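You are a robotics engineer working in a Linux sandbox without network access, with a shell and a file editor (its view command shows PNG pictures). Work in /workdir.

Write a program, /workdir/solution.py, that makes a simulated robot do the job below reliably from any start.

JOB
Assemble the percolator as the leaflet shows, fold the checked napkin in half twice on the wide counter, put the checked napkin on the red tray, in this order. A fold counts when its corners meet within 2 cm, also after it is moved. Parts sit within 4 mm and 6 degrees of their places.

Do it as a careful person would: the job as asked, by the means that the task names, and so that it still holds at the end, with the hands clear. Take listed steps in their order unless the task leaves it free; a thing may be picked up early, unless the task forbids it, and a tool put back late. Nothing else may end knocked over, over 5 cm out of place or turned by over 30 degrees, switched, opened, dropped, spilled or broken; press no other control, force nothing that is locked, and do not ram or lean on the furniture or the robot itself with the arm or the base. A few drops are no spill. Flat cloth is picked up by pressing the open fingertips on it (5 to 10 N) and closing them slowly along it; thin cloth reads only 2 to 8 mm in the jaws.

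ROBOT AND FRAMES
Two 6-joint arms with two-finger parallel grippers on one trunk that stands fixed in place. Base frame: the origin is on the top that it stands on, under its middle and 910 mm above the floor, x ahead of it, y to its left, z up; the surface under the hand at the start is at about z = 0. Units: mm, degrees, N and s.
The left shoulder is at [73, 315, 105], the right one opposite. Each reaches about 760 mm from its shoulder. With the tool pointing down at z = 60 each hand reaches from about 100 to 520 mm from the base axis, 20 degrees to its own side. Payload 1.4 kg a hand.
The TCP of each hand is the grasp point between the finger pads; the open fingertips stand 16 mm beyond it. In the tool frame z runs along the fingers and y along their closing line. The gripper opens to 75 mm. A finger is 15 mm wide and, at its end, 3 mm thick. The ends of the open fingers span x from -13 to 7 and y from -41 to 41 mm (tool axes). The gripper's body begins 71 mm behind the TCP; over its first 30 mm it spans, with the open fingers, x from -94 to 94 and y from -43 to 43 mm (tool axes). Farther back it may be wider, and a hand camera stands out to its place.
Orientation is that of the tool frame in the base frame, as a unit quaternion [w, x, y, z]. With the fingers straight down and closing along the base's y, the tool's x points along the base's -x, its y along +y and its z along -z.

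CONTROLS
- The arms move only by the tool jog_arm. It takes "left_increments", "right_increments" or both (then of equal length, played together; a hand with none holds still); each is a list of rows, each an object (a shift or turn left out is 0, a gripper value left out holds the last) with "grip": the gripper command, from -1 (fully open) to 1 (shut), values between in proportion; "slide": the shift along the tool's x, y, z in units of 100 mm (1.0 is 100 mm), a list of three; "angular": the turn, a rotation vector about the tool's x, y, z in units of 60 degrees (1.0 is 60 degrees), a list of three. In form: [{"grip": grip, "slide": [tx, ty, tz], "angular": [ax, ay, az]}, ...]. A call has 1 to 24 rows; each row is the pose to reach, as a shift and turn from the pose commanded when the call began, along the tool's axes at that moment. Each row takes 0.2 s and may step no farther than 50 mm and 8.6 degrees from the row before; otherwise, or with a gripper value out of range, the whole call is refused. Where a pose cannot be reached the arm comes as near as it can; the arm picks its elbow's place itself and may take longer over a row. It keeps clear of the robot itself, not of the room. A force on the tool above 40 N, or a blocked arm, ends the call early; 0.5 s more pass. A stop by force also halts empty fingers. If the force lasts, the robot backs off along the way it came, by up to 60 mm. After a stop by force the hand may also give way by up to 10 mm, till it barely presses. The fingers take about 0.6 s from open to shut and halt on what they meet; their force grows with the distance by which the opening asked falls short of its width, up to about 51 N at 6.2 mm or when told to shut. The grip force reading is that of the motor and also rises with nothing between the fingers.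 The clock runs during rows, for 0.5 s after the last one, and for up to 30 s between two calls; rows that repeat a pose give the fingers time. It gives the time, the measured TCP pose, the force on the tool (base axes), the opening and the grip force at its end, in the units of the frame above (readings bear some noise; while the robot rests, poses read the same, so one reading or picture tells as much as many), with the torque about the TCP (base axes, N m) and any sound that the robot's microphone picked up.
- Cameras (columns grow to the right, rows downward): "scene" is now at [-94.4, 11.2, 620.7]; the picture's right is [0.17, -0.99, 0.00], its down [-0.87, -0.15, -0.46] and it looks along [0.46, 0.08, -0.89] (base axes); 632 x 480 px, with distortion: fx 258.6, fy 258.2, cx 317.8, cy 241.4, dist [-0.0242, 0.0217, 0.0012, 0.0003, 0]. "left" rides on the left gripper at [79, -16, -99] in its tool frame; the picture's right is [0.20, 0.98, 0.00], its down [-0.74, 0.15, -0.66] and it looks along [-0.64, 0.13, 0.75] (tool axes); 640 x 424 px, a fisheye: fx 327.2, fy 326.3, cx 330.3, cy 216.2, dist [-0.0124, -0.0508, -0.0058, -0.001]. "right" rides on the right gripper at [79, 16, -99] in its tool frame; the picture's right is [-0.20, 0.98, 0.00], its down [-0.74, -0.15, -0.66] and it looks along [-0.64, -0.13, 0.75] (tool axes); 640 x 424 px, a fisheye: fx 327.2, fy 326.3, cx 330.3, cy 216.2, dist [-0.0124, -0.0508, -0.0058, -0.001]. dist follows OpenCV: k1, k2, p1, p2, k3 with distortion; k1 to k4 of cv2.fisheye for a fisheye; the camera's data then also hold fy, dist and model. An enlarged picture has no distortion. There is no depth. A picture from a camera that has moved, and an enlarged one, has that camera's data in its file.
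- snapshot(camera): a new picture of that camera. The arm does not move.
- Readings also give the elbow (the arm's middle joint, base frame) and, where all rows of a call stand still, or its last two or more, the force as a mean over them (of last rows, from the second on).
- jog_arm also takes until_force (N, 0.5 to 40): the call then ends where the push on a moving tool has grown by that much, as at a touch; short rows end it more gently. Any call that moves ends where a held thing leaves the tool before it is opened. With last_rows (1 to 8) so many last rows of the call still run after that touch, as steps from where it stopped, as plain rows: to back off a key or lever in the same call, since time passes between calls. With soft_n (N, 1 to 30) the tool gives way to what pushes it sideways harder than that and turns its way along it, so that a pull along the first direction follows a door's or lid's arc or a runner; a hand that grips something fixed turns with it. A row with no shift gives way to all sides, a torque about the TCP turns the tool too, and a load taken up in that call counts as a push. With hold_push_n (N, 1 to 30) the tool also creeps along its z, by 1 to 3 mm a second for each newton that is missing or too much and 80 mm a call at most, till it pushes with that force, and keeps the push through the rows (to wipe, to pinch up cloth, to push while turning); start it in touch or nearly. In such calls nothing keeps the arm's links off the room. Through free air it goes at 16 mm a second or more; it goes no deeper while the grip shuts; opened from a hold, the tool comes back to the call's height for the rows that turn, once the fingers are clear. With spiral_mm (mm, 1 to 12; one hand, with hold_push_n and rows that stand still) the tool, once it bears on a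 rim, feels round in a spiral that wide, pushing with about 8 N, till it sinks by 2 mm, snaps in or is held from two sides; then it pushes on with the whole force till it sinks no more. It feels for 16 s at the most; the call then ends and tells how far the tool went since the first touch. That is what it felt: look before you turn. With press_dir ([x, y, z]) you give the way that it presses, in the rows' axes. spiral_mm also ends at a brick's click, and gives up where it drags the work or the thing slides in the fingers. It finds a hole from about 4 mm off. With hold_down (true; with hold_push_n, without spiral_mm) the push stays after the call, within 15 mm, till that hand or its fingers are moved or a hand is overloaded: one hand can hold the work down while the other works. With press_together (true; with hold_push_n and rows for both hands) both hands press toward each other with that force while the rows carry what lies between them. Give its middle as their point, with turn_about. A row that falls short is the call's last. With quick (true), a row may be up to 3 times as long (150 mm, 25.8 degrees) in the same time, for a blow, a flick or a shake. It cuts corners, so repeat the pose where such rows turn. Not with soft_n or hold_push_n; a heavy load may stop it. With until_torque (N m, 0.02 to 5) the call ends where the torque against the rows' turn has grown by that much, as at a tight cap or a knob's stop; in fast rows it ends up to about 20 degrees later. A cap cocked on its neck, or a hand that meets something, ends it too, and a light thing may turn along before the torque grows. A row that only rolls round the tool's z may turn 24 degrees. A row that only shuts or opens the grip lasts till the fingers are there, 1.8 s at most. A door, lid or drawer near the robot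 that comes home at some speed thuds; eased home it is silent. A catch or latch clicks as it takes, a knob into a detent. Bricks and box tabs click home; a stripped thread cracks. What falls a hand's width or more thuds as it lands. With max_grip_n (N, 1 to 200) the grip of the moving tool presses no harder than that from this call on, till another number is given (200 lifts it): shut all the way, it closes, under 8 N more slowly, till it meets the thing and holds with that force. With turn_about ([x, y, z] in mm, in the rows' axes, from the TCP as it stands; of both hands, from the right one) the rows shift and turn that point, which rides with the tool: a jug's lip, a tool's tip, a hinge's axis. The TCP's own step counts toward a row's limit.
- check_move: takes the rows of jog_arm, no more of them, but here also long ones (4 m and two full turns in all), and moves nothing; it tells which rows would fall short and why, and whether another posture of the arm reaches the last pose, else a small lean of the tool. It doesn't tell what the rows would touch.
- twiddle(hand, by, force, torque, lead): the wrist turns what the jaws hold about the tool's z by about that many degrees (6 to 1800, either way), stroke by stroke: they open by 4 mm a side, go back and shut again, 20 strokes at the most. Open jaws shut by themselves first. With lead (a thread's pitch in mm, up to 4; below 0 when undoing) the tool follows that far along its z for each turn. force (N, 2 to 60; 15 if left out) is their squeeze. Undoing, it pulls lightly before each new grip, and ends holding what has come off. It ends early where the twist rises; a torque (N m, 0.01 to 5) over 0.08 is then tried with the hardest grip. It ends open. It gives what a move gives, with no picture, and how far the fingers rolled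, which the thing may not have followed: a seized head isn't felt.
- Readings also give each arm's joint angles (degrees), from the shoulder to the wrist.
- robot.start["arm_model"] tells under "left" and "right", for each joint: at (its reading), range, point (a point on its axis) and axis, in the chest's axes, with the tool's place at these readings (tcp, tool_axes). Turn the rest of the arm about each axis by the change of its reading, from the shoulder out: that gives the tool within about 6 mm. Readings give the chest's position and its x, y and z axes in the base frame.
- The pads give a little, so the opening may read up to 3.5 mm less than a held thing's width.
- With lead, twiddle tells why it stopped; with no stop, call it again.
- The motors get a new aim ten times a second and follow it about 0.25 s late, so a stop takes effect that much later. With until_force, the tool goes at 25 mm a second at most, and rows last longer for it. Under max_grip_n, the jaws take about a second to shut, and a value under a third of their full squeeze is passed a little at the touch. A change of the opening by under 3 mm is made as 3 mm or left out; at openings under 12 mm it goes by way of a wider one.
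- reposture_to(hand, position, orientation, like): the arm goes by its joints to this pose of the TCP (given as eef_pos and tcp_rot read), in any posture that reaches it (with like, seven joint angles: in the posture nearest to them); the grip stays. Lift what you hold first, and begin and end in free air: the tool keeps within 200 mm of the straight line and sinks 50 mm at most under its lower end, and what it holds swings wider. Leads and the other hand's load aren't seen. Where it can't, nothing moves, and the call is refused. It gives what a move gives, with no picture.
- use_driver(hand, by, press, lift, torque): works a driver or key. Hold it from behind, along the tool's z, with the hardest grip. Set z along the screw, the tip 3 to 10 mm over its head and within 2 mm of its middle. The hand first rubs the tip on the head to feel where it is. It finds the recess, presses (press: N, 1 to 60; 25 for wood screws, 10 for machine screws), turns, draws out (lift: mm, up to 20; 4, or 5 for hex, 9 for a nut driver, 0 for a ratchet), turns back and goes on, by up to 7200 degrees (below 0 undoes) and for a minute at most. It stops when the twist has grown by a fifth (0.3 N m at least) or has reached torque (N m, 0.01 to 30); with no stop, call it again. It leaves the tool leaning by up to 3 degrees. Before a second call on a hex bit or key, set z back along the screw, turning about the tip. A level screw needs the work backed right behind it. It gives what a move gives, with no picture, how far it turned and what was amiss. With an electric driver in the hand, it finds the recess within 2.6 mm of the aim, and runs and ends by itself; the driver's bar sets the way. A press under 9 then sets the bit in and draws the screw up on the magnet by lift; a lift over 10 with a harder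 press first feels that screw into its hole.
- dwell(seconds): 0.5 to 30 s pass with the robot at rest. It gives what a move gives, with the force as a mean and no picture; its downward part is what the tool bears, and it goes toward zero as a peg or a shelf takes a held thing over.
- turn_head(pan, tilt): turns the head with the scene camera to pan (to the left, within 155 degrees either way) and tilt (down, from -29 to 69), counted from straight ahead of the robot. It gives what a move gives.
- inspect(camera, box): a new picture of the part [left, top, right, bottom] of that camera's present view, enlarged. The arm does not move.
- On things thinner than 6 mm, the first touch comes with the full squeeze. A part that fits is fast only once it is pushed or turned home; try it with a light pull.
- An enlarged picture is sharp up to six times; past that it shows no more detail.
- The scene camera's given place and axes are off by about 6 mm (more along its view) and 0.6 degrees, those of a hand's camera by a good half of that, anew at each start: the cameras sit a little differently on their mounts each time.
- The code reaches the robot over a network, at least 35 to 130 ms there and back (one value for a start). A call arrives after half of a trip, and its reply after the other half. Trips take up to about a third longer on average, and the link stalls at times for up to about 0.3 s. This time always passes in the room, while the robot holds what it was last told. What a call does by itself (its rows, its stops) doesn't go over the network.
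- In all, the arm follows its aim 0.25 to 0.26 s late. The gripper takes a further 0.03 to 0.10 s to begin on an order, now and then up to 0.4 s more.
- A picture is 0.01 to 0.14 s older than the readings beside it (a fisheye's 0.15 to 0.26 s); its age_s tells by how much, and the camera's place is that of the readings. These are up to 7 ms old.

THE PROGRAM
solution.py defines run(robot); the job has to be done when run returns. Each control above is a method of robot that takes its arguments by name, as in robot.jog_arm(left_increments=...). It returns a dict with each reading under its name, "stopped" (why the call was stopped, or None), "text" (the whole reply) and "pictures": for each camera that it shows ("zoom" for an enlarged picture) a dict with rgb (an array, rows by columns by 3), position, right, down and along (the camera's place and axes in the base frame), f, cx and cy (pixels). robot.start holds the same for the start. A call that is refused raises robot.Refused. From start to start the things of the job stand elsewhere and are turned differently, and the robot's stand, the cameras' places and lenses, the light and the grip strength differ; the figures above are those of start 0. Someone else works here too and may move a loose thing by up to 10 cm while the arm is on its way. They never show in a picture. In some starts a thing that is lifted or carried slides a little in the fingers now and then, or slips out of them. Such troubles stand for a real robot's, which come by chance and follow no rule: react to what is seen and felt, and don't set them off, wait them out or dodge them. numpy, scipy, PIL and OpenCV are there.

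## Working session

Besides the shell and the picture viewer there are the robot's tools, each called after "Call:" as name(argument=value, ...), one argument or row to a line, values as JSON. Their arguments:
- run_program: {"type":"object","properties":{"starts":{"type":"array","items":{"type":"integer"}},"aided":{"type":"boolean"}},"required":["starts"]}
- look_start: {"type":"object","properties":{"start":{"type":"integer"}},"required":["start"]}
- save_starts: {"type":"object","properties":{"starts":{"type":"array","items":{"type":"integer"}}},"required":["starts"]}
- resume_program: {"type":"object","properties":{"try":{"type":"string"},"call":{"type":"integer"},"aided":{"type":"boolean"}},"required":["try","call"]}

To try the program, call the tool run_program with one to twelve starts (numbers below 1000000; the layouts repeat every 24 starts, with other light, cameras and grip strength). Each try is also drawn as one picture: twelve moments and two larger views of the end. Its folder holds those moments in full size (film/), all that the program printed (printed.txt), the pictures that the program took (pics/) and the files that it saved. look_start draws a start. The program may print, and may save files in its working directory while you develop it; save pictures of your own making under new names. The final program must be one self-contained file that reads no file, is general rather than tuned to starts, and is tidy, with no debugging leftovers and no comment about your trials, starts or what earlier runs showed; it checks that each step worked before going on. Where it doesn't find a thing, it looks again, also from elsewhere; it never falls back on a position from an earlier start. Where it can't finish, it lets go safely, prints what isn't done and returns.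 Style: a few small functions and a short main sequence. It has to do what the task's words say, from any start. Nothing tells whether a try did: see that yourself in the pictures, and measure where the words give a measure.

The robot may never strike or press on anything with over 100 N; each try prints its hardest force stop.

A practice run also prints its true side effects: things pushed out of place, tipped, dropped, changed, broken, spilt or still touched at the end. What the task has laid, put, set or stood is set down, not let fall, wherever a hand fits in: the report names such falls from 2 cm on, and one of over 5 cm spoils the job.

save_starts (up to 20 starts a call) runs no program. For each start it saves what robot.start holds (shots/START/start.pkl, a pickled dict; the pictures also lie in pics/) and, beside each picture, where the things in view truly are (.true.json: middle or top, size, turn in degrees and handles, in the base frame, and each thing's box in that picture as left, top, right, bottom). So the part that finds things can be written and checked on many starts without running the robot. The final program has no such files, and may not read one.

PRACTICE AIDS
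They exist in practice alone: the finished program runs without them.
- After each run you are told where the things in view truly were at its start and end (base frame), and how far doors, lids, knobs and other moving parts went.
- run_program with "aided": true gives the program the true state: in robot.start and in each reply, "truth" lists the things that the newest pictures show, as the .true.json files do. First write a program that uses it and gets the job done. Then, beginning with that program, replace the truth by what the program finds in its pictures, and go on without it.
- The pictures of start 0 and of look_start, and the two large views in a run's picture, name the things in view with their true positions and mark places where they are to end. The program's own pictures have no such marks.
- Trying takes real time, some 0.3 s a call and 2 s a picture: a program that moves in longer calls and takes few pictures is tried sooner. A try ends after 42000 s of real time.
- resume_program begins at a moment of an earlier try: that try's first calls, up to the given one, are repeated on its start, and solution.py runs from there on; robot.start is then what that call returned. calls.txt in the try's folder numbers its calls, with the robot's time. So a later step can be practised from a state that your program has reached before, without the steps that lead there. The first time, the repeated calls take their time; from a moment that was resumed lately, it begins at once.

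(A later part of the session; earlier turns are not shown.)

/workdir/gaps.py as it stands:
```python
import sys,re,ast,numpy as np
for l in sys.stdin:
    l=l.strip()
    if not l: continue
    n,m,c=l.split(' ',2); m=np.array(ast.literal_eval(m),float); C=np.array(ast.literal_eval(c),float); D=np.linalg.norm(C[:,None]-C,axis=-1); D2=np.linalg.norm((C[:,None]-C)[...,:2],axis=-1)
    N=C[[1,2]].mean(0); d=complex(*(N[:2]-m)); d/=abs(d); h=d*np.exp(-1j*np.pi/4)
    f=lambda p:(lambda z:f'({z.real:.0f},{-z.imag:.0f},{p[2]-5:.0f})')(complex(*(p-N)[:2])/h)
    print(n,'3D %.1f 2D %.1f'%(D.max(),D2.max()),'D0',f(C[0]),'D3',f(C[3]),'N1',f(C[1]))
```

Call:
run_program(
  starts=[348,349,350,351,352,353,354,355,356,357,358,359],
)

```text
start 348: the program ran to its end; ended at 657 s after 518 calls; force stops 0; side effects: none; picture: runs/208_start348/film.png
truly, at the start (base frame, mm): percolator middle [433.0, 56.0, 58.0], turned -111.0 degrees; pump stem middle [369.0, 349.0, 56.0], turned -7.0 degrees; coil spring middle [298.0, 301.0, 12.0], turned -7.0 degrees; coffee strainer middle [244.0, 371.0, 22.0], turned -7.0 degrees; spreader disc middle [228.0, 240.0, 10.0], turned -7.0 degrees; percolator lid middle [352.0, 232.0, 24.0], turned -7.0 degrees; checked napkin middle [359.0, -247.0, 0.0], its own corners [[177.0, -76.0, 1.0], [191.0, -419.0, 1.0], [532.0, -411.0, 1.0], [518.0, -68.0, 1.0]], 100% lying open; wide counter top [400.0, -30.0, 0.0], turned -90.0 degrees; red tray top [302.0, 297.0, 4.0], turned -7.0 degrees; red tray middle [302.0, 297.0, 6.0], turned -7.0 degrees; microwave door middle [481.0, -593.0, 144.0], turned to 0.0 degrees (shut 0.0, open 100.0); microwave time dial middle [236.0, -568.0, 149.0], turned to 0.0 degrees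 (shut 0.0, open 330.0); microwave stop button middle [258.0, -577.0, 47.0], slid to -0.0 (shut 0.0, open 2.0); microwave start button middle [214.0, -577.0, 47.0], slid to -0.0 (shut 0.0, open 2.0); splint basket middle [630.0, 580.0, 43.0], turned -180.0 degrees; percolator leaflet middle [723.0, 89.0, 133.0], turned -81.0 degrees
truly, at the end (base frame, mm): percolator middle [434.0, 56.0, 58.0], turned -111.0 degrees; percolator lid middle [430.0, 47.0, 129.0], turned -23.0 degrees; checked napkin middle [301.0, 282.0, 10.0], its own corners [[267.0, 183.0, 8.0], [264.0, 175.0, 5.0], [258.0, 177.0, 5.0], [267.0, 181.0, 15.0]], 25% lying open; wide counter top [400.0, -30.0, 0.0], turned -90.0 degrees; red tray top [302.0, 297.0, 4.0], turned -7.0 degrees; microwave time dial middle [236.0, -568.0, 149.0], turned to 0.0 degrees (shut 0.0, open 330.0); red tray middle [302.0, 297.0, 6.0], turned -7.0 degrees; microwave door middle [481.0, -593.0, 144.0], turned to 0.0 degrees (shut 0.0, open 100.0); microwave stop button middle [258.0, -577.0, 47.0], slid to -0.0 (shut 0.0, open 2.0); microwave start button middle [214.0, -577.0, 47.0], slid to -0.0 (shut 0.0, open 2.0)
truly, parts that move: microwave door turns from 0 (shut) to 100 (open) degrees: 0 at the start, 0 to 0 on the way, 0 at the end; microwave time dial turns from 0 (shut) to 330 (open) degrees: 0 at the start, 0 to 0 on the way, 0 at the end; microwave stop button slides from 0 (shut) to 2 (open) mm: -0 at the start, -0 to -0 on the way, -0 at the end; microwave start button slides from 0 (shut) to 2 (open) mm: -0 at the start, -0 to -0 on the way, -0 at the end; toaster cancel button slides from 0 (shut) to 2 (open) mm: -0 at the start, -0 to -0 on the way, -0 at the end; microwave turntable turns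 from 0 (shut) to 90 (open) degrees: 0 at the start, 0 to 0 on the way, 0 at the end; toaster browning dial turns from 0 (shut) to 250 (open) degrees: 100 at the start, 100 to 100 on the way, 100 at the end
Trying again: stopped in row 8 (left hand): the held thing left the tool; the commanded pose is now the measured one
Trying again: stopped in row 8 (left hand): the held thing left the tool; the commanded pose is now the measured one

start 349: the program ran to its end; ended at 721 s after 584 calls; force stops 0; side effects: none; picture: runs/208_start349/film.png
truly, at the start (base frame, mm): percolator middle [338.0, 90.0, 58.0], turned 171.0 degrees; pump stem middle [395.0, 305.0, 56.0], turned -78.0 degrees; coil spring middle [327.0, 356.0, 12.0], turned -78.0 degrees; coffee strainer middle [375.0, 429.0, 22.0], turned -78.0 degrees; spreader disc middle [245.0, 402.0, 10.0], turned -78.0 degrees; percolator lid middle [279.0, 283.0, 24.0], turned -78.0 degrees; checked napkin middle [426.0, -171.0, 0.0], its own corners [[266.0, 22.0, 1.0], [237.0, -320.0, 1.0], [577.0, -355.0, 1.0], [606.0, -14.0, 1.0]], 100% lying open; wide counter top [400.0, 70.0, 0.0], turned -90.0 degrees; red tray top [324.0, 351.0, 4.0], turned -78.0 degrees; microwave door middle [481.0, -493.0, 144.0], turned to 0.0 degrees (shut 0.0, open 100.0); red tray middle [324.0, 351.0, 6.0], turned -78.0 degrees; microwave time dial middle [236.0, -468.0, 149.0], turned to 0.0 degrees (shut 0.0, open 330.0); microwave stop button middle [258.0, -477.0, 47.0], slid to -0.0 (shut 0.0, open 2.0); microwave start button middle [214.0, -477.0, 47.0], slid to -0.0 (shut 0.0, open 2.0); orange t-shirt middle [195.0, 794.0, 2.0], its own corners (two of the hem, then the upper outer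 ends) [[362.0, 1025.0, 2.0], [29.0, 1025.0, 2.0], [-57.0, 679.0, 3.0], [447.0, 679.0, 3.0]], the middle of its top edge [195.0, 591.0, 2.0], 100% lying open; microwave turntable middle [472.0, -663.0, 49.0], turned to 0.0 degrees (shut 0.0, open 90.0)
truly, at the end (base frame, mm): percolator middle [339.0, 89.0, 58.0], turned 171.0 degrees; percolator lid middle [329.0, 91.0, 129.0], turned -125.0 degrees; checked napkin middle [296.0, 357.0, 9.0], its own corners [[212.0, 273.0, 8.0], [213.0, 277.0, 5.0], [215.0, 291.0, 6.0], [202.0, 302.0, 14.0]], 25% lying open; red tray top [324.0, 351.0, 4.0], turned -78.0 degrees; microwave time dial middle [236.0, -468.0, 149.0], turned to 0.0 degrees (shut 0.0, open 330.0); microwave door middle [481.0, -493.0, 144.0], turned to 0.0 degrees (shut 0.0, open 100.0); microwave stop button middle [258.0, -477.0, 47.0], slid to -0.0 (shut 0.0, open 2.0); red tray middle [324.0, 351.0, 6.0], turned -78.0 degrees; microwave start button middle [214.0, -477.0, 47.0], slid to -0.0 (shut 0.0, open 2.0); glass dish middle [425.0, -678.0, 296.0], turned 180.0 degrees; percolator leaflet middle [655.0, 279.0, 133.0], turned -92.0 degrees
truly, parts that move: microwave door turns from 0 (shut) to 100 (open) degrees: 0 at the start, 0 to 0 on the way, 0 at the end; microwave time dial turns from 0 (shut) to 330 (open) degrees: 0 at the start, 0 to 0 on the way, 0 at the end; microwave stop button slides from 0 (shut) to 2 (open) mm: -0 at the start, -0 to -0 on the way, -0 at the end; microwave start button slides from 0 (shut) to 2 (open) mm: -0 at the start, -0 to -0 on the way, -0 at the end; microwave turntable turns from 0 (shut) to 90 (open) degrees: 0 at the start, 0 to 0 on the way, 0 at the end; toaster cancel button slides from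 0 (shut) to 2 (open) mm: -0 at the start, -0 to -0 on the way, -0 at the end; toaster browning dial turns from 0 (shut) to 250 (open) degrees: 100 at the start, 100 to 100 on the way, 100 at the end
Trying again: the spring does not go in

start 350: the program ran to its end; ended at 895 s after 662 calls; force stops 0; side effects: none; picture: runs/208_start350/film.png
truly, at the start (base frame, mm): percolator middle [438.0, 12.0, 58.0], turned 94.0 degrees; pump stem middle [498.0, 330.0, 56.0], turned 14.0 degrees; coil spring middle [449.0, 260.0, 12.0], turned 14.0 degrees; coffee strainer middle [374.0, 305.0, 22.0], turned 14.0 degrees; spreader disc middle [406.0, 177.0, 10.0], turned 14.0 degrees; percolator lid middle [524.0, 215.0, 24.0], turned 14.0 degrees; checked napkin middle [421.0, -301.0, 0.0], its own corners [[258.0, -111.0, 1.0], [235.0, -453.0, 1.0], [575.0, -483.0, 1.0], [599.0, -141.0, 1.0]], 100% lying open; wide counter top [400.0, -30.0, 0.0], turned -90.0 degrees; red tray top [454.0, 257.0, 4.0], turned 14.0 degrees; red tray middle [454.0, 257.0, 6.0], turned 14.0 degrees; microwave door middle [481.0, -593.0, 144.0], turned to 0.0 degrees (shut 0.0, open 100.0); microwave time dial middle [236.0, -568.0, 149.0], turned to 0.0 degrees (shut 0.0, open 330.0); microwave stop button middle [258.0, -577.0, 47.0], slid to -0.0 (shut 0.0, open 2.0); microwave start button middle [214.0, -577.0, 47.0], slid to -0.0 (shut 0.0, open 2.0); splint basket middle [630.0, 580.0, 43.0], turned -180.0 degrees; percolator leaflet middle [737.0, -13.0, 133.0], turned -90.0 degrees
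truly, at the end (base frame, mm): percolator middle [438.0, 11.0, 58.0], turned 94.0 degrees; percolator lid middle [437.0, 21.0, 129.0], turned -9.0 degrees; checked napkin middle [453.0, 237.0, 8.0], its own corners [[395.0, 138.0, 14.0], [413.0, 143.0, 5.0], [410.0, 144.0, 5.0], [396.0, 139.0, 13.0]], 27% lying open; wide counter top [400.0, -30.0, 0.0], turned -90.0 degrees; red tray top [454.0, 257.0, 4.0], turned 14.0 degrees; microwave time dial middle [236.0, -568.0, 149.0], turned to 0.0 degrees (shut 0.0, open 330.0); red tray middle [454.0, 257.0, 6.0], turned 14.0 degrees; microwave door middle [481.0, -593.0, 144.0], turned to 0.0 degrees (shut 0.0, open 100.0); microwave stop button middle [258.0, -577.0, 47.0], slid to -0.0 (shut 0.0, open 2.0); microwave start button middle [214.0, -577.0, 47.0], slid to -0.0 (shut 0.0, open 2.0)
truly, parts that move: microwave door turns from 0 (shut) to 100 (open) degrees: 0 at the start, 0 to 0 on the way, 0 at the end; microwave time dial turns from 0 (shut) to 330 (open) degrees: 0 at the start, 0 to 0 on the way, 0 at the end; microwave stop button slides from 0 (shut) to 2 (open) mm: -0 at the start, -0 to -0 on the way, -0 at the end; microwave start button slides from 0 (shut) to 2 (open) mm: -0 at the start, -0 to -0 on the way, -0 at the end; toaster cancel button slides from 0 (shut) to 2 (open) mm: -0 at the start, -0 to -0 on the way, -0 at the end; toaster browning dial turns from 0 (shut) to 250 (open) degrees: 100 at the start, 100 to 100 on the way, 100 at the end; microwave turntable turns from 0 (shut) to 90 (open) degrees: 0 at the start, 0 to 0 on the way, 0 at the end
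Trying again: the pot is not where it was seen
Trying again: the pot is not where it was seen

start 351: the program ran to its end; ended at 228 s after 197 calls; force stops 1, the hardest at 44 N; side effects: none; picture: runs/208_start351/film.png
truly, at the start (base frame, mm): percolator middle [431.0, 76.0, 58.0], turned 178.0 degrees; pump stem middle [247.0, 307.0, 56.0], turned -166.0 degrees; coil spring middle [296.0, 377.0, 12.0], turned -166.0 degrees; coffee strainer middle [371.0, 331.0, 22.0], turned -166.0 degrees; spreader disc middle [340.0, 459.0, 10.0], turned -166.0 degrees; percolator lid middle [222.0, 422.0, 24.0], turned -166.0 degrees; checked napkin middle [406.0, -187.0, 0.0], its own corners [[267.0, 22.0, 1.0], [203.0, -315.0, 1.0], [537.0, -386.0, 1.0], [602.0, -49.0, 1.0]], 100% lying open; wide counter top [400.0, 70.0, 0.0], turned -90.0 degrees; red tray top [292.0, 380.0, 4.0], turned -166.0 degrees; red tray middle [292.0, 380.0, 6.0], turned -166.0 degrees; microwave door middle [481.0, -493.0, 144.0], turned to 0.0 degrees (shut 0.0, open 100.0); microwave time dial middle [236.0, -468.0, 149.0], turned to 0.0 degrees (shut 0.0, open 330.0); microwave stop button middle [258.0, -477.0, 47.0], slid to -0.0 (shut 0.0, open 2.0); microwave start button middle [214.0, -477.0, 47.0], slid to -0.0 (shut 0.0, open 2.0); orange t-shirt middle [195.0, 794.0, 2.0], its own corners (two of the hem, then the upper outer ends) [[362.0, 1025.0, 2.0], [29.0, 1025.0, 2.0], [-57.0, 679.0, 3.0], [447.0, 679.0, 3.0]], the middle of its top edge [195.0, 591.0, 2.0], 100% lying open; microwave turntable middle [472.0, -663.0, 49.0], turned to 0.0 degrees (shut 0.0, open 90.0)
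truly, at the end (base frame, mm): percolator middle [261.0, 417.0, 62.0], turned -82.0 degrees; percolator lid middle [263.0, 408.0, 133.0], turned -164.0 degrees; checked napkin middle [406.0, -187.0, 0.0], its own corners [[267.0, 22.0, 1.0], [203.0, -315.0, 1.0], [537.0, -386.0, 1.0], [602.0, -49.0, 1.0]], 100% lying open; wide counter top [400.0, 70.0, 0.0], turned -90.0 degrees; red tray top [292.0, 380.0, 4.0], turned -166.0 degrees; microwave time dial middle [236.0, -468.0, 149.0], turned to 0.0 degrees (shut 0.0, open 330.0); microwave door middle [481.0, -493.0, 144.0], turned to 0.0 degrees (shut 0.0, open 100.0); microwave stop button middle [258.0, -477.0, 47.0], slid to -0.0 (shut 0.0, open 2.0); red tray middle [292.0, 380.0, 6.0], turned -166.0 degrees; microwave start button middle [214.0, -477.0, 47.0], slid to -0.0 (shut 0.0, open 2.0); glass dish middle [425.0, -678.0, 296.0], turned 180.0 degrees
truly, parts that move: microwave door turns from 0 (shut) to 100 (open) degrees: 0 at the start, 0 to 0 on the way, 0 at the end; microwave time dial turns from 0 (shut) to 330 (open) degrees: 0 at the start, 0 to 0 on the way, 0 at the end; microwave stop button slides from 0 (shut) to 2 (open) mm: -0 at the start, -0 to -0 on the way, -0 at the end; microwave start button slides from 0 (shut) to 2 (open) mm: -0 at the start, -0 to -0 on the way, -0 at the end; microwave turntable turns from 0 (shut) to 90 (open) degrees: 0 at the start, 0 to 0 on the way, 0 at the end
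Trying again: the pot is not where it was seen
Trying again: the pot is not in sight
Trying again: the pot is not in sight
Trying again: the pot is not in sight
Trying again: the pot is not in sight
Stopping, as the pot is not in sight. Not done: assemble the percolator, fold the napkin, fold it again, put it on the tray.

start 352: the program ran to its end; ended at 697 s after 517 calls; force stops 0; side effects: none; picture: runs/208_start352/film.png
truly, at the start (base frame, mm): percolator middle [419.0, 35.0, 58.0], turned -173.0 degrees; pump stem middle [414.0, 209.0, 56.0], turned -82.0 degrees; coil spring middle [350.0, 265.0, 12.0], turned -82.0 degrees; coffee strainer middle [403.0, 335.0, 22.0], turned -82.0 degrees; spreader disc middle [272.0, 317.0, 10.0], turned -82.0 degrees; percolator lid middle [296.0, 195.0, 24.0], turned -82.0 degrees; checked napkin middle [323.0, -234.0, 0.0], its own corners [[143.0, -59.0, 1.0], [152.0, -402.0, 1.0], [494.0, -401.0, 1.0], [485.0, -58.0, 1.0]], 100% lying open; wide counter top [350.0, -30.0, 0.0], turned -90.0 degrees; red tray top [346.0, 261.0, 4.0], turned -82.0 degrees; red tray middle [346.0, 261.0, 6.0], turned -82.0 degrees; microwave door middle [431.0, -593.0, 144.0], turned to 0.0 degrees (shut 0.0, open 100.0); percolator leaflet middle [646.0, 113.0, 133.0], turned -83.0 degrees; microwave time dial middle [186.0, -568.0, 149.0], turned to 0.0 degrees (shut 0.0, open 330.0); microwave stop button middle [208.0, -577.0, 47.0], slid to -0.0 (shut 0.0, open 2.0); splint basket middle [580.0, 580.0, 43.0], turned -180.0 degrees; microwave start button middle [164.0, -577.0, 47.0], slid to -0.0 (shut 0.0, open 2.0)
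truly, at the end (base frame, mm): percolator middle [418.0, 35.0, 58.0], turned -173.0 degrees; percolator lid middle [409.0, 34.0, 129.0], turned -97.0 degrees; checked napkin middle [341.0, 260.0, 8.0], its own corners [[269.0, 172.0, 6.0], [270.0, 179.0, 5.0], [265.0, 182.0, 5.0], [255.0, 177.0, 6.0]], 27% lying open; wide counter top [350.0, -30.0, 0.0], turned -90.0 degrees; red tray top [346.0, 261.0, 4.0], turned -82.0 degrees; microwave time dial middle [186.0, -568.0, 149.0], turned to 0.0 degrees (shut 0.0, open 330.0); red tray middle [346.0, 261.0, 6.0], turned -82.0 degrees; microwave door middle [431.0, -593.0, 144.0], turned to 0.0 degrees (shut 0.0, open 100.0); microwave stop button middle [208.0, -577.0, 47.0], slid to -0.0 (shut 0.0, open 2.0)
truly, parts that move: microwave door turns from 0 (shut) to 100 (open) degrees: 0 at the start, 0 to 0 on the way, 0 at the end; microwave time dial turns from 0 (shut) to 330 (open) degrees: 0 at the start, 0 to 0 on the way, 0 at the end; microwave stop button slides from 0 (shut) to 2 (open) mm: -0 at the start, -0 to -0 on the way, -0 at the end; microwave start button slides from 0 (shut) to 2 (open) mm: -0 at the start, -0 to -0 on the way, -0 at the end; microwave turntable turns from 0 (shut) to 90 (open) degrees: 0 at the start, 0 to 0 on the way, 0 at the end; toaster cancel button slides from 0 (shut) to 2 (open) mm: -0 at the start, -0 to -0 on the way, -0 at the end; back bar stool seat turns from -90 (shut) to 90 (open) degrees: 0 at the start, 0 to 0 on the way, 0 at the end

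start 353: the program ran to its end; ended at 644 s after 495 calls; force stops 0; side effects: none; picture: runs/208_start353/film.png
truly, at the start (base frame, mm): percolator middle [354.0, 130.0, 58.0], turned -171.0 degrees; pump stem middle [406.0, 272.0, 56.0], turned -91.0 degrees; coil spring middle [351.0, 337.0, 12.0], turned -91.0 degrees; coffee strainer middle [414.0, 398.0, 22.0], turned -91.0 degrees; spreader disc middle [282.0, 400.0, 10.0], turned -91.0 degrees; percolator lid middle [288.0, 276.0, 24.0], turned -91.0 degrees; checked napkin middle [415.0, -180.0, 0.0], its own corners [[209.0, -39.0, 1.0], [275.0, -375.0, 1.0], [612.0, -316.0, 1.0], [545.0, 21.0, 1.0]], 100% lying open; wide counter top [400.0, 70.0, 0.0], turned -90.0 degrees; red tray top [347.0, 333.0, 4.0], turned -91.0 degrees; red tray middle [347.0, 333.0, 6.0], turned -91.0 degrees; microwave door middle [481.0, -493.0, 144.0], turned to 0.0 degrees (shut 0.0, open 100.0); microwave time dial middle [236.0, -468.0, 149.0], turned to 0.0 degrees (shut 0.0, open 330.0); microwave stop button middle [258.0, -477.0, 47.0], slid to -0.0 (shut 0.0, open 2.0); microwave start button middle [214.0, -477.0, 47.0], slid to -0.0 (shut 0.0, open 2.0); percolator leaflet middle [708.0, 161.0, 133.0], turned -84.0 degrees; microwave turntable middle [472.0, -663.0, 49.0], turned to 0.0 degrees (shut 0.0, open 90.0)
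truly, at the end (base frame, mm): percolator middle [354.0, 131.0, 58.0], turned -172.0 degrees; percolator lid middle [345.0, 130.0, 129.0], turned -115.0 degrees; checked napkin middle [323.0, 329.0, 9.0], its own corners [[247.0, 252.0, 16.0], [250.0, 247.0, 5.0], [242.0, 251.0, 6.0], [248.0, 250.0, 16.0]], 26% lying open; wide counter top [400.0, 70.0, 0.0], turned -90.0 degrees; red tray top [347.0, 333.0, 4.0], turned -91.0 degrees; microwave time dial middle [236.0, -468.0, 149.0], turned to 0.0 degrees (shut 0.0, open 330.0); microwave door middle [481.0, -493.0, 144.0], turned to 0.0 degrees (shut 0.0, open 100.0); red tray middle [347.0, 333.0, 6.0], turned -91.0 degrees; microwave stop button middle [258.0, -477.0, 47.0], slid to -0.0 (shut 0.0, open 2.0); microwave start button middle [214.0, -477.0, 47.0], slid to -0.0 (shut 0.0, open 2.0); glass dish middle [425.0, -678.0, 296.0], turned 180.0 degrees
truly, parts that move: microwave door turns from 0 (shut) to 100 (open) degrees: 0 at the start, 0 to 0 on the way, 0 at the end; microwave time dial turns from 0 (shut) to 330 (open) degrees: 0 at the start, 0 to 0 on the way, 0 at the end; microwave stop button slides from 0 (shut) to 2 (open) mm: -0 at the start, -0 to -0 on the way, -0 at the end; microwave start button slides from 0 (shut) to 2 (open) mm: -0 at the start, -0 to -0 on the way, -0 at the end; microwave turntable turns from 0 (shut) to 90 (open) degrees: 0 at the start, 0 to 0 on the way, 0 at the end; toaster cancel button slides from 0 (shut) to 2 (open) mm: -0 at the start, -0 to -0 on the way, -0 at the end; toaster browning dial turns from 0 (shut) to 250 (open) degrees: 100 at the start, 100 to 100 on the way, 100 at the end

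start 354: the program ran to its end; ended at 653 s after 504 calls; force stops 0; side effects: none; picture: runs/208_start354/film.png
truly, at the start (base frame, mm): percolator middle [439.0, 66.0, 58.0], turned 9.0 degrees; pump stem middle [260.0, 223.0, 56.0], turned -161.0 degrees; coil spring middle [303.0, 296.0, 12.0], turned -161.0 degrees; coffee strainer middle [381.0, 257.0, 22.0], turned -161.0 degrees; spreader disc middle [339.0, 382.0, 10.0], turned -161.0 degrees; percolator lid middle [224.0, 335.0, 24.0], turned -161.0 degrees; checked napkin middle [376.0, -256.0, 0.0], its own corners [[175.0, -107.0, 1.0], [229.0, -446.0, 1.0], [568.0, -398.0, 1.0], [513.0, -60.0, 1.0]], 100% lying open; wide counter top [400.0, 20.0, 0.0], turned -90.0 degrees; red tray top [297.0, 299.0, 4.0], turned -161.0 degrees; red tray middle [297.0, 299.0, 6.0], turned -161.0 degrees; microwave door middle [481.0, -543.0, 144.0], turned to 0.0 degrees (shut 0.0, open 100.0); microwave time dial middle [236.0, -518.0, 149.0], turned to 0.0 degrees (shut 0.0, open 330.0); microwave stop button middle [258.0, -527.0, 47.0], slid to -0.0 (shut 0.0, open 2.0); percolator leaflet middle [680.0, 210.0, 133.0], turned -99.0 degrees; microwave start button middle [214.0, -527.0, 47.0], slid to -0.0 (shut 0.0, open 2.0); splint basket middle [630.0, 630.0, 43.0], turned -180.0 degrees
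truly, at the end (base frame, mm): percolator middle [439.0, 66.0, 58.0], turned 9.0 degrees; percolator lid middle [448.0, 67.0, 129.0], turned 109.0 degrees; checked napkin middle [292.0, 287.0, 8.0], its own corners [[248.0, 190.0, 8.0], [244.0, 186.0, 5.0], [236.0, 189.0, 6.0], [240.0, 190.0, 17.0]], 27% lying open; wide counter top [400.0, 20.0, 0.0], turned -90.0 degrees; red tray top [298.0, 299.0, 4.0], turned -161.0 degrees; microwave time dial middle [236.0, -518.0, 149.0], turned to 0.0 degrees (shut 0.0, open 330.0); red tray middle [298.0, 299.0, 6.0], turned -161.0 degrees; microwave door middle [481.0, -543.0, 144.0], turned to 0.0 degrees (shut 0.0, open 100.0); microwave stop button middle [258.0, -527.0, 47.0], slid to -0.0 (shut 0.0, open 2.0); microwave start button middle [214.0, -527.0, 47.0], slid to -0.0 (shut 0.0, open 2.0)
truly, parts that move: microwave door turns from 0 (shut) to 100 (open) degrees: 0 at the start, 0 to 0 on the way, 0 at the end; microwave time dial turns from 0 (shut) to 330 (open) degrees: 0 at the start, 0 to 0 on the way, 0 at the end; microwave stop button slides from 0 (shut) to 2 (open) mm: -0 at the start, -0 to -0 on the way, -0 at the end; microwave start button slides from 0 (shut) to 2 (open) mm: -0 at the start, -0 to -0 on the way, -0 at the end; microwave turntable turns from 0 (shut) to 90 (open) degrees: 0 at the start, 0 to 0 on the way, 0 at the end; toaster cancel button slides from 0 (shut) to 2 (open) mm: -0 at the start, -0 to -0 on the way, -0 at the end; toaster browning dial turns from 0 (shut) to 250 (open) degrees: 100 at the start, 100 to 100 on the way, 100 at the end

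start 355: the program ran to its end; ended at 715 s after 543 calls; force stops 0; side effects: none; picture: runs/208_start355/film.png
truly, at the start (base frame, mm): percolator middle [388.0, 103.0, 58.0], turned 166.0 degrees; pump stem middle [425.0, 286.0, 56.0], turned -82.0 degrees; coil spring middle [360.0, 342.0, 12.0], turned -82.0 degrees; coffee strainer middle [413.0, 412.0, 22.0], turned -82.0 degrees; spreader disc middle [282.0, 393.0, 10.0], turned -82.0 degrees; percolator lid middle [308.0, 271.0, 24.0], turned -82.0 degrees; checked napkin middle [341.0, -131.0, 0.0], its own corners [[161.0, 43.0, 1.0], [171.0, -301.0, 1.0], [512.0, -297.0, 1.0], [503.0, 46.0, 1.0]], 100% lying open; red tray top [357.0, 337.0, 4.0], turned -82.0 degrees; red tray middle [357.0, 337.0, 6.0], turned -82.0 degrees; microwave door middle [481.0, -493.0, 144.0], turned to 0.0 degrees (shut 0.0, open 100.0); microwave time dial middle [236.0, -468.0, 149.0], turned to 0.0 degrees (shut 0.0, open 330.0); microwave stop button middle [258.0, -477.0, 47.0], slid to -0.0 (shut 0.0, open 2.0); percolator leaflet middle [654.0, 266.0, 133.0], turned -99.0 degrees; microwave start button middle [214.0, -477.0, 47.0], slid to -0.0 (shut 0.0, open 2.0); microwave turntable middle [472.0, -663.0, 49.0], turned to 0.0 degrees (shut 0.0, open 90.0)
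truly, at the end (base frame, mm): percolator middle [387.0, 103.0, 58.0], turned 167.0 degrees; percolator lid middle [378.0, 105.0, 129.0], turned -110.0 degrees; checked napkin middle [350.0, 328.0, 8.0], its own corners [[289.0, 238.0, 7.0], [287.0, 234.0, 5.0], [282.0, 236.0, 5.0], [275.0, 242.0, 7.0]], 26% lying open; red tray top [357.0, 335.0, 4.0], turned -82.0 degrees; microwave time dial middle [236.0, -468.0, 149.0], turned to 0.0 degrees (shut 0.0, open 330.0); microwave door middle [481.0, -493.0, 144.0], turned to 0.0 degrees (shut 0.0, open 100.0); red tray middle [357.0, 335.0, 6.0], turned -82.0 degrees; microwave stop button middle [258.0, -477.0, 47.0], slid to -0.0 (shut 0.0, open 2.0); microwave start button middle [214.0, -477.0, 47.0], slid to -0.0 (shut 0.0, open 2.0); glass dish middle [425.0, -678.0, 296.0], turned 180.0 degrees; percolator leaflet middle [654.0, 266.0, 133.0], turned -99.0 degrees
truly, parts that move: microwave door turns from 0 (shut) to 100 (open) degrees: 0 at the start, 0 to 0 on the way, 0 at the end; microwave time dial turns from 0 (shut) to 330 (open) degrees: 0 at the start, 0 to 0 on the way, 0 at the end; microwave stop button slides from 0 (shut) to 2 (open) mm: -0 at the start, -0 to -0 on the way, -0 at the end; microwave start button slides from 0 (shut) to 2 (open) mm: -0 at the start, -0 to -0 on the way, -0 at the end; microwave turntable turns from 0 (shut) to 90 (open) degrees: 0 at the start, 0 to 0 on the way, 0 at the end; toaster cancel button slides from 0 (shut) to 2 (open) mm: -0 at the start, -0 to -0 on the way, -0 at the end; toaster lever slides from 0 (shut) to 76 (open) mm: -0 at the start, -0 to -0 on the way, -0 at the end; toaster browning dial turns from 0 (shut) to 250 (open) degrees: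 100 at the start, 100 to 100 on the way, 100 at the end
Trying again: the pump stem is not standing where it was seen

start 356: the program ran to its end; ended at 770 s after 575 calls; force stops 0; side effects: none; picture: runs/208_start356/film.png
truly, at the start (base frame, mm): percolator middle [371.0, 115.0, 58.0], turned -5.0 degrees; pump stem middle [443.0, 285.0, 56.0], turned -95.0 degrees; coil spring middle [392.0, 354.0, 12.0], turned -95.0 degrees; coffee strainer middle [459.0, 410.0, 22.0], turned -95.0 degrees; spreader disc middle [328.0, 421.0, 10.0], turned -95.0 degrees; percolator lid middle [325.0, 297.0, 24.0], turned -95.0 degrees; checked napkin middle [362.0, -205.0, 0.0], its own corners [[216.0, -2.0, 1.0], [164.0, -341.0, 1.0], [500.0, -399.0, 1.0], [553.0, -60.0, 1.0]], 100% lying open; wide counter top [400.0, 70.0, 0.0], turned -90.0 degrees; red tray top [388.0, 350.0, 4.0], turned -95.0 degrees; red tray middle [388.0, 350.0, 6.0], turned -95.0 degrees; microwave door middle [481.0, -493.0, 144.0], turned to 0.0 degrees (shut 0.0, open 100.0); microwave time dial middle [236.0, -468.0, 149.0], turned to 0.0 degrees (shut 0.0, open 330.0); microwave stop button middle [258.0, -477.0, 47.0], slid to -0.0 (shut 0.0, open 2.0); microwave start button middle [214.0, -477.0, 47.0], slid to -0.0 (shut 0.0, open 2.0); percolator leaflet middle [692.0, 249.0, 133.0], turned -83.0 degrees; microwave turntable middle [472.0, -663.0, 49.0], turned to 0.0 degrees (shut 0.0, open 90.0)
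truly, at the end (base frame, mm): percolator middle [371.0, 116.0, 58.0], turned -5.0 degrees; percolator lid middle [381.0, 115.0, 129.0], turned -123.0 degrees; checked napkin middle [379.0, 349.0, 10.0], its own corners [[289.0, 298.0, 21.0], [300.0, 293.0, 5.0], [292.0, 290.0, 5.0], [277.0, 303.0, 18.0]], 28% lying open; wide counter top [400.0, 70.0, 0.0], turned -90.0 degrees; red tray top [388.0, 350.0, 4.0], turned -95.0 degrees; microwave time dial middle [236.0, -468.0, 149.0], turned to 0.0 degrees (shut 0.0, open 330.0); microwave door middle [481.0, -493.0, 144.0], turned to 0.0 degrees (shut 0.0, open 100.0); red tray middle [388.0, 350.0, 6.0], turned -95.0 degrees; microwave stop button middle [258.0, -477.0, 47.0], slid to -0.0 (shut 0.0, open 2.0); glass dish middle [425.0, -678.0, 296.0], turned 180.0 degrees; microwave start button middle [214.0, -477.0, 47.0], slid to -0.0 (shut 0.0, open 2.0)
truly, parts that move: microwave door turns from 0 (shut) to 100 (open) degrees: 0 at the start, 0 to 0 on the way, 0 at the end; microwave time dial turns from 0 (shut) to 330 (open) degrees: 0 at the start, 0 to 0 on the way, 0 at the end; microwave stop button slides from 0 (shut) to 2 (open) mm: -0 at the start, -0 to -0 on the way, -0 at the end; microwave start button slides from 0 (shut) to 2 (open) mm: -0 at the start, -0 to -0 on the way, -0 at the end; microwave turntable turns from 0 (shut) to 90 (open) degrees: 0 at the start, 0 to 0 on the way, 0 at the end; toaster cancel button slides from 0 (shut) to 2 (open) mm: -0 at the start, -0 to -0 on the way, -0 at the end; toaster lever slides from 0 (shut) to 76 (open) mm: -0 at the start, -0 to -0 on the way, -0 at the end; toaster browning dial turns from 0 (shut) to 250 (open) degrees: 100 at the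 start, 100 to 100 on the way, 100 at the end
Trying again: the pump stem is not standing where it was seen

start 357: the program ran to its end; ended at 680 s after 512 calls; force stops 1, the hardest at 40 N; side effects: none; picture: runs/208_start357/film.png
truly, at the start (base frame, mm): percolator middle [325.0, 61.0, 58.0], turned -16.0 degrees; pump stem middle [387.0, 220.0, 56.0], turned -103.0 degrees; coil spring middle [347.0, 295.0, 12.0], turned -103.0 degrees; coffee strainer middle [421.0, 341.0, 22.0], turned -103.0 degrees; spreader disc middle [293.0, 371.0, 10.0], turned -103.0 degrees; percolator lid middle [273.0, 248.0, 24.0], turned -103.0 degrees; checked napkin middle [341.0, -267.0, 0.0], its own corners [[171.0, -83.0, 1.0], [161.0, -426.0, 1.0], [502.0, -443.0, 1.0], [512.0, -100.0, 1.0]], 100% lying open; wide counter top [400.0, -30.0, 0.0], turned -90.0 degrees; red tray top [342.0, 292.0, 4.0], turned -103.0 degrees; red tray middle [342.0, 292.0, 6.0], turned -103.0 degrees; microwave door middle [481.0, -593.0, 144.0], turned to 0.0 degrees (shut 0.0, open 100.0); microwave time dial middle [236.0, -568.0, 149.0], turned to 0.0 degrees (shut 0.0, open 330.0); microwave stop button middle [258.0, -577.0, 47.0], slid to -0.0 (shut 0.0, open 2.0); microwave start button middle [214.0, -577.0, 47.0], slid to -0.0 (shut 0.0, open 2.0); percolator leaflet middle [683.0, 84.0, 133.0], turned -89.0 degrees; splint basket middle [630.0, 580.0, 43.0], turned -180.0 degrees
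truly, at the end (base frame, mm): percolator middle [326.0, 60.0, 58.0], turned -16.0 degrees; percolator lid middle [335.0, 58.0, 129.0], turned -135.0 degrees; checked napkin middle [337.0, 290.0, 8.0], its own corners [[272.0, 209.0, 10.0], [264.0, 203.0, 5.0], [264.0, 204.0, 6.0], [269.0, 209.0, 15.0]], 26% lying open; wide counter top [400.0, -30.0, 0.0], turned -90.0 degrees; red tray top [342.0, 292.0, 4.0], turned -103.0 degrees; microwave time dial middle [236.0, -568.0, 149.0], turned to 0.0 degrees (shut 0.0, open 330.0); red tray middle [342.0, 292.0, 6.0], turned -103.0 degrees; microwave door middle [481.0, -593.0, 144.0], turned to 0.0 degrees (shut 0.0, open 100.0); microwave stop button middle [258.0, -577.0, 47.0], slid to -0.0 (shut 0.0, open 2.0); microwave start button middle [214.0, -577.0, 47.0], slid to -0.0 (shut 0.0, open 2.0)
truly, parts that move: microwave door turns from 0 (shut) to 100 (open) degrees: 0 at the start, 0 to 0 on the way, 0 at the end; microwave time dial turns from 0 (shut) to 330 (open) degrees: 0 at the start, 0 to 0 on the way, 0 at the end; microwave stop button slides from 0 (shut) to 2 (open) mm: -0 at the start, -0 to -0 on the way, -0 at the end; microwave start button slides from 0 (shut) to 2 (open) mm: -0 at the start, -0 to -0 on the way, -0 at the end; microwave turntable turns from 0 (shut) to 90 (open) degrees: 0 at the start, 0 to 0 on the way, 0 at the end; toaster lever slides from 0 (shut) to 76 (open) mm: -0 at the start, -0 to -0 on the way, -0 at the end; toaster cancel button slides from 0 (shut) to 2 (open) mm: -0 at the start, -0 to -0 on the way, -0 at the end; toaster browning dial turns from 0 (shut) to 250 (open) degrees: 100 at the start, 100 to 100 on the way, 100 at the end
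Trying again: stopped in row 1 (left hand): the force on the tool passed its limit at 40 N (the readings are from after the stop); the commanded pose is now the measured one

start 358: the program ran to its end; ended at 671 s after 511 calls; force stops 0; side effects: none; picture: runs/208_start358/film.png
truly, at the start (base frame, mm): percolator middle [402.0, 104.0, 58.0], turned -158.0 degrees; pump stem middle [337.0, 450.0, 56.0], turned 35.0 degrees; coil spring middle [316.0, 368.0, 12.0], turned 35.0 degrees; coffee strainer middle [230.0, 383.0, 22.0], turned 35.0 degrees; spreader disc middle [305.0, 275.0, 10.0], turned 35.0 degrees; percolator lid middle [403.0, 352.0, 24.0], turned 35.0 degrees; checked napkin middle [356.0, -162.0, 0.0], its own corners [[171.0, 7.0, 1.0], [190.0, -336.0, 1.0], [531.0, -324.0, 1.0], [513.0, 19.0, 1.0]], 100% lying open; wide counter top [400.0, 70.0, 0.0], turned -90.0 degrees; red tray top [322.0, 367.0, 4.0], turned 35.0 degrees; microwave door middle [481.0, -493.0, 144.0], turned to 0.0 degrees (shut 0.0, open 100.0); red tray middle [322.0, 367.0, 6.0], turned 35.0 degrees; microwave time dial middle [236.0, -468.0, 149.0], turned to 0.0 degrees (shut 0.0, open 330.0); microwave stop button middle [258.0, -477.0, 47.0], slid to -0.0 (shut 0.0, open 2.0); orange t-shirt middle [195.0, 794.0, 2.0], its own corners (two of the hem, then the upper outer ends) [[362.0, 1025.0, 2.0], [29.0, 1025.0, 2.0], [-57.0, 679.0, 3.0], [447.0, 679.0, 3.0]], the middle of its top edge [195.0, 591.0, 2.0], 100% lying open; microwave turntable middle [472.0, -663.0, 49.0], turned to 0.0 degrees (shut 0.0, open 90.0)
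truly, at the end (base frame, mm): percolator middle [404.0, 103.0, 58.0], turned -158.0 degrees; percolator lid middle [395.0, 99.0, 129.0], turned -4.0 degrees; checked napkin middle [311.0, 368.0, 8.0], its own corners [[277.0, 269.0, 12.0], [280.0, 258.0, 5.0], [272.0, 261.0, 6.0], [276.0, 267.0, 15.0]], 27% lying open; wide counter top [400.0, 70.0, 0.0], turned -90.0 degrees; red tray top [322.0, 367.0, 4.0], turned 35.0 degrees; microwave time dial middle [236.0, -468.0, 149.0], turned to 0.0 degrees (shut 0.0, open 330.0); microwave door middle [481.0, -493.0, 144.0], turned to 0.0 degrees (shut 0.0, open 100.0); red tray middle [322.0, 367.0, 6.0], turned 35.0 degrees; microwave stop button middle [258.0, -477.0, 47.0], slid to -0.0 (shut 0.0, open 2.0); microwave start button middle [214.0, -477.0, 47.0], slid to -0.0 (shut 0.0, open 2.0); glass dish middle [425.0, -678.0, 296.0], turned 180.0 degrees
truly, parts that move: microwave door turns from 0 (shut) to 100 (open) degrees: 0 at the start, 0 to 0 on the way, 0 at the end; microwave time dial turns from 0 (shut) to 330 (open) degrees: 0 at the start, 0 to 0 on the way, 0 at the end; microwave stop button slides from 0 (shut) to 2 (open) mm: -0 at the start, -0 to -0 on the way, -0 at the end; microwave turntable turns from 0 (shut) to 90 (open) degrees: 0 at the start, 0 to 0 on the way, 0 at the end; microwave start button slides from 0 (shut) to 2 (open) mm: -0 at the start, -0 to -0 on the way, -0 at the end; toaster cancel button slides from 0 (shut) to 2 (open) mm: -0 at the start, -0 to -0 on the way, -0 at the end; toaster browning dial turns from 0 (shut) to 250 (open) degrees: 100 at the start, 100 to 100 on the way, 100 at the end
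Trying again: the strainer is not standing where it was seen

start 359: the program ran to its end; ended at 796 s after 607 calls; force stops 0; side effects: none; picture: runs/208_start359/film.png
truly, at the start (base frame, mm): percolator middle [350.0, 80.0, 58.0], turned 179.0 degrees; pump stem middle [251.0, 299.0, 56.0], turned 170.0 degrees; coil spring middle [323.0, 344.0, 12.0], turned 170.0 degrees; coffee strainer middle [374.0, 272.0, 22.0], turned 170.0 degrees; spreader disc middle [396.0, 403.0, 10.0], turned 170.0 degrees; percolator lid middle [272.0, 415.0, 24.0], turned 170.0 degrees; checked napkin middle [400.0, -146.0, 0.0], its own corners [[220.0, 28.0, 1.0], [229.0, -316.0, 1.0], [571.0, -312.0, 1.0], [562.0, 31.0, 1.0]], 100% lying open; wide counter top [400.0, 70.0, 0.0], turned -90.0 degrees; red tray top [320.0, 348.0, 4.0], turned 170.0 degrees; red tray middle [320.0, 348.0, 6.0], turned 170.0 degrees; microwave door middle [481.0, -493.0, 144.0], turned to 0.0 degrees (shut 0.0, open 100.0); microwave time dial middle [236.0, -468.0, 149.0], turned to 0.0 degrees (shut 0.0, open 330.0); microwave stop button middle [258.0, -477.0, 47.0], slid to -0.0 (shut 0.0, open 2.0); microwave start button middle [214.0, -477.0, 47.0], slid to -0.0 (shut 0.0, open 2.0); percolator leaflet middle [717.0, 97.0, 133.0], turned -101.0 degrees; microwave turntable middle [472.0, -663.0, 49.0], turned to 0.0 degrees (shut 0.0, open 90.0)
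truly, at the end (base frame, mm): percolator middle [350.0, 79.0, 58.0], turned 179.0 degrees; percolator lid middle [340.0, 79.0, 129.0], turned 106.0 degrees; checked napkin middle [310.0, 338.0, 7.0], its own corners [[223.0, 280.0, 8.0], [218.0, 273.0, 5.0], [215.0, 278.0, 6.0], [218.0, 279.0, 15.0]], 26% lying open; wide counter top [400.0, 70.0, 0.0], turned -90.0 degrees; red tray top [320.0, 348.0, 4.0], turned 170.0 degrees; microwave time dial middle [236.0, -468.0, 149.0], turned to 0.0 degrees (shut 0.0, open 330.0); microwave door middle [481.0, -493.0, 144.0], turned to 0.0 degrees (shut 0.0, open 100.0); microwave stop button middle [258.0, -477.0, 47.0], slid to -0.0 (shut 0.0, open 2.0); red tray middle [320.0, 348.0, 6.0], turned 170.0 degrees; microwave start button middle [214.0, -477.0, 47.0], slid to -0.0 (shut 0.0, open 2.0); glass dish middle [425.0, -678.0, 296.0], turned 180.0 degrees
truly, parts that move: microwave door turns from 0 (shut) to 100 (open) degrees: 0 at the start, 0 to 0 on the way, 0 at the end; microwave time dial turns from 0 (shut) to 330 (open) degrees: 0 at the start, 0 to 0 on the way, 0 at the end; microwave stop button slides from 0 (shut) to 2 (open) mm: -0 at the start, -0 to -0 on the way, -0 at the end; microwave start button slides from 0 (shut) to 2 (open) mm: -0 at the start, -0 to -0 on the way, -0 at the end; microwave turntable turns from 0 (shut) to 90 (open) degrees: 0 at the start, 0 to 0 on the way, 0 at the end; toaster cancel button slides from 0 (shut) to 2 (open) mm: -0 at the start, -0 to -0 on the way, -0 at the end; toaster browning dial turns from 0 (shut) to 250 (open) degrees: 100 at the start, 100 to 100 on the way, 100 at the end; toaster lever slides from 0 (shut) to 76 (open) mm: -0 at the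 start, -0 to -0 on the way, -0 at the end
Trying again: the lid is not standing where it was seen
```

```bash
cd /workdir && cat > ends/208.txt <<'E'
348 301,282 [[267.0, 183.0, 8.0], [264.0, 175.0, 5.0], [258.0, 177.0, 5.0], [267.0, 181.0, 15.0]]
349 296,357 [[212.0, 273.0, 8.0], [213.0, 277.0, 5.0], [215.0, 291.0, 6.0], [202.0, 302.0, 14.0]]
350 453,237 [[395.0, 138.0, 14.0], [413.0, 143.0, 5.0], [410.0, 144.0, 5.0], [396.0, 139.0, 13.0]]
352 341,260 [[269.0, 172.0, 6.0], [270.0, 179.0, 5.0], [265.0, 182.0, 5.0], [255.0, 177.0, 6.0]]
353 323,329 [[247.0, 252.0, 16.0], [250.0, 247.0, 5.0], [242.0, 251.0, 6.0], [248.0, 250.0, 16.0]]
354 292,287 [[248.0, 190.0, 8.0], [244.0, 186.0, 5.0], [236.0, 189.0, 6.0], [240.0, 190.0, 17.0]]
355 350,328 [[289.0, 238.0, 7.0], [287.0, 234.0, 5.0], [282.0, 236.0, 5.0], [275.0, 242.0, 7.0]]
356 379,349 [[289.0, 298.0, 21.0], [300.0, 293.0, 5.0], [292.0, 290.0, 5.0], [277.0, 303.0, 18.0]]
357 337,290 [[272.0, 209.0, 10.0], [264.0, 203.0, 5.0], [264.0, 204.0, 6.0], [269.0, 209.0, 15.0]]
358 311,368 [[277.0, 269.0, 12.0], [280.0, 258.0, 5.0], [272.0, 261.0, 6.0], [276.0, 267.0, 15.0]]
359 310,338 [[223.0, 280.0, 8.0], [218.0, 273.0, 5.0], [215.0, 278.0, 6.0], [218.0, 279.0, 15.0]]
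E
python3 gaps.py < ends/208.txt; cat runs/208_start351/printed.txt; sed -n '150,197p' runs/208_start351/calls.txt | cut -c1-220; ls dev/src; grep -n "the pot is not where" solution.py
```

```text
348 3D 14.0 2D 10.8 D0 (-8,4,3) D3 (-8,2,10) N1 (-2,-2,0)
349 3D 31.3 2D 30.7 D0 (1,-11,3) D3 (13,17,9) N1 (1,-7,0)
350 3D 20.7 2D 18.7 D0 (17,1,9) D3 (16,1,8) N1 (-1,-1,0)
352 3D 15.2 2D 15.1 D0 (-1,-9,1) D3 (13,-3,1) N1 (-2,-2,0)
353 3D 12.4 2D 8.9 D0 (-1,3,11) D3 (-2,1,11) N1 (-4,-2,0)
354 3D 13.3 2D 12.0 D0 (-8,-0,3) D3 (-1,2,12) N1 (-3,-3,0)
355 3D 14.6 2D 14.6 D0 (-5,2,2) D3 (8,9,2) N1 (-2,-1,0)
356 3D 28.2 2D 25.1 D0 (8,5,16) D3 (21,8,13) N1 (-4,2,0)
357 3D 12.7 2D 10.0 D0 (-8,5,5) D3 (-5,5,10) N1 (0,-0,0)
358 3D 14.0 2D 11.4 D0 (-5,8,7) D3 (-3,7,10) N1 (-3,-3,0)
359 3D 11.7 2D 8.6 D0 (-5,6,3) D3 (-1,4,10) N1 (-2,-2,0)
Trying again: the pot is not where it was seen
Trying again: the pot is not in sight
Trying again: the pot is not in sight
Trying again: the pot is not in sight
Trying again: the pot is not in sight
Stopping, as the pot is not in sight. Not done: assemble the percolator, fold the napkin, fold it again, put it on the tray.
150 167.1 s jog_arm
151 169.5 s jog_arm
152 169.6 s inspect
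153 173.2 s jog_arm
154 174.2 s jog_arm
155 174.2 s inspect
156 175.5 s jog_arm
157 175.6 s inspect
158 176.5 s jog_arm
159 176.6 s inspect
160 178.1 s jog_arm
161 180.3 s jog_arm
162 184.8 s jog_arm
163 184.9 s inspect
164 186.3 s jog_arm
165 188.9 s jog_arm
166 190.1 s jog_arm
167 190.2 s inspect
168 191.4 s jog_arm
169 191.5 s inspect
170 192.8 s jog_arm
171 192.8 s inspect
172 194.1 s jog_arm
173 194.1 s inspect
174 195.3 s jog_arm
175 195.4 s inspect
176 198.0 s jog_arm
177 199.5 s jog_arm
178 200.9 s jog_arm
179 202.3 s jog_arm
180 203.7 s jog_arm
181 204.9 s jog_arm
182 205.9 s jog_arm
183 206.9 s jog_arm
184 207.0 s inspect
185 208.6 s jog_arm
186 211.9 s jog_arm
187 211.9 s inspect
188 213.7 s jog_arm
189 213.8 s inspect
190 214.2 s inspect
191 214.8 s inspect
192 215.3 s inspect
193 221.1 s jog_arm
194 222.9 s jog_arm
195 223.9 s jog_arm
196 225.1 s jog_arm
197 228.2 s jog_arm
a_geometry.py
b_robot.py
c_parts.py
d_assembly.py
e_cloth_vision.py
f_folding.py
g_delivery.py
z_main.py
736:            raise Trouble('the pot is not where it was seen')
```

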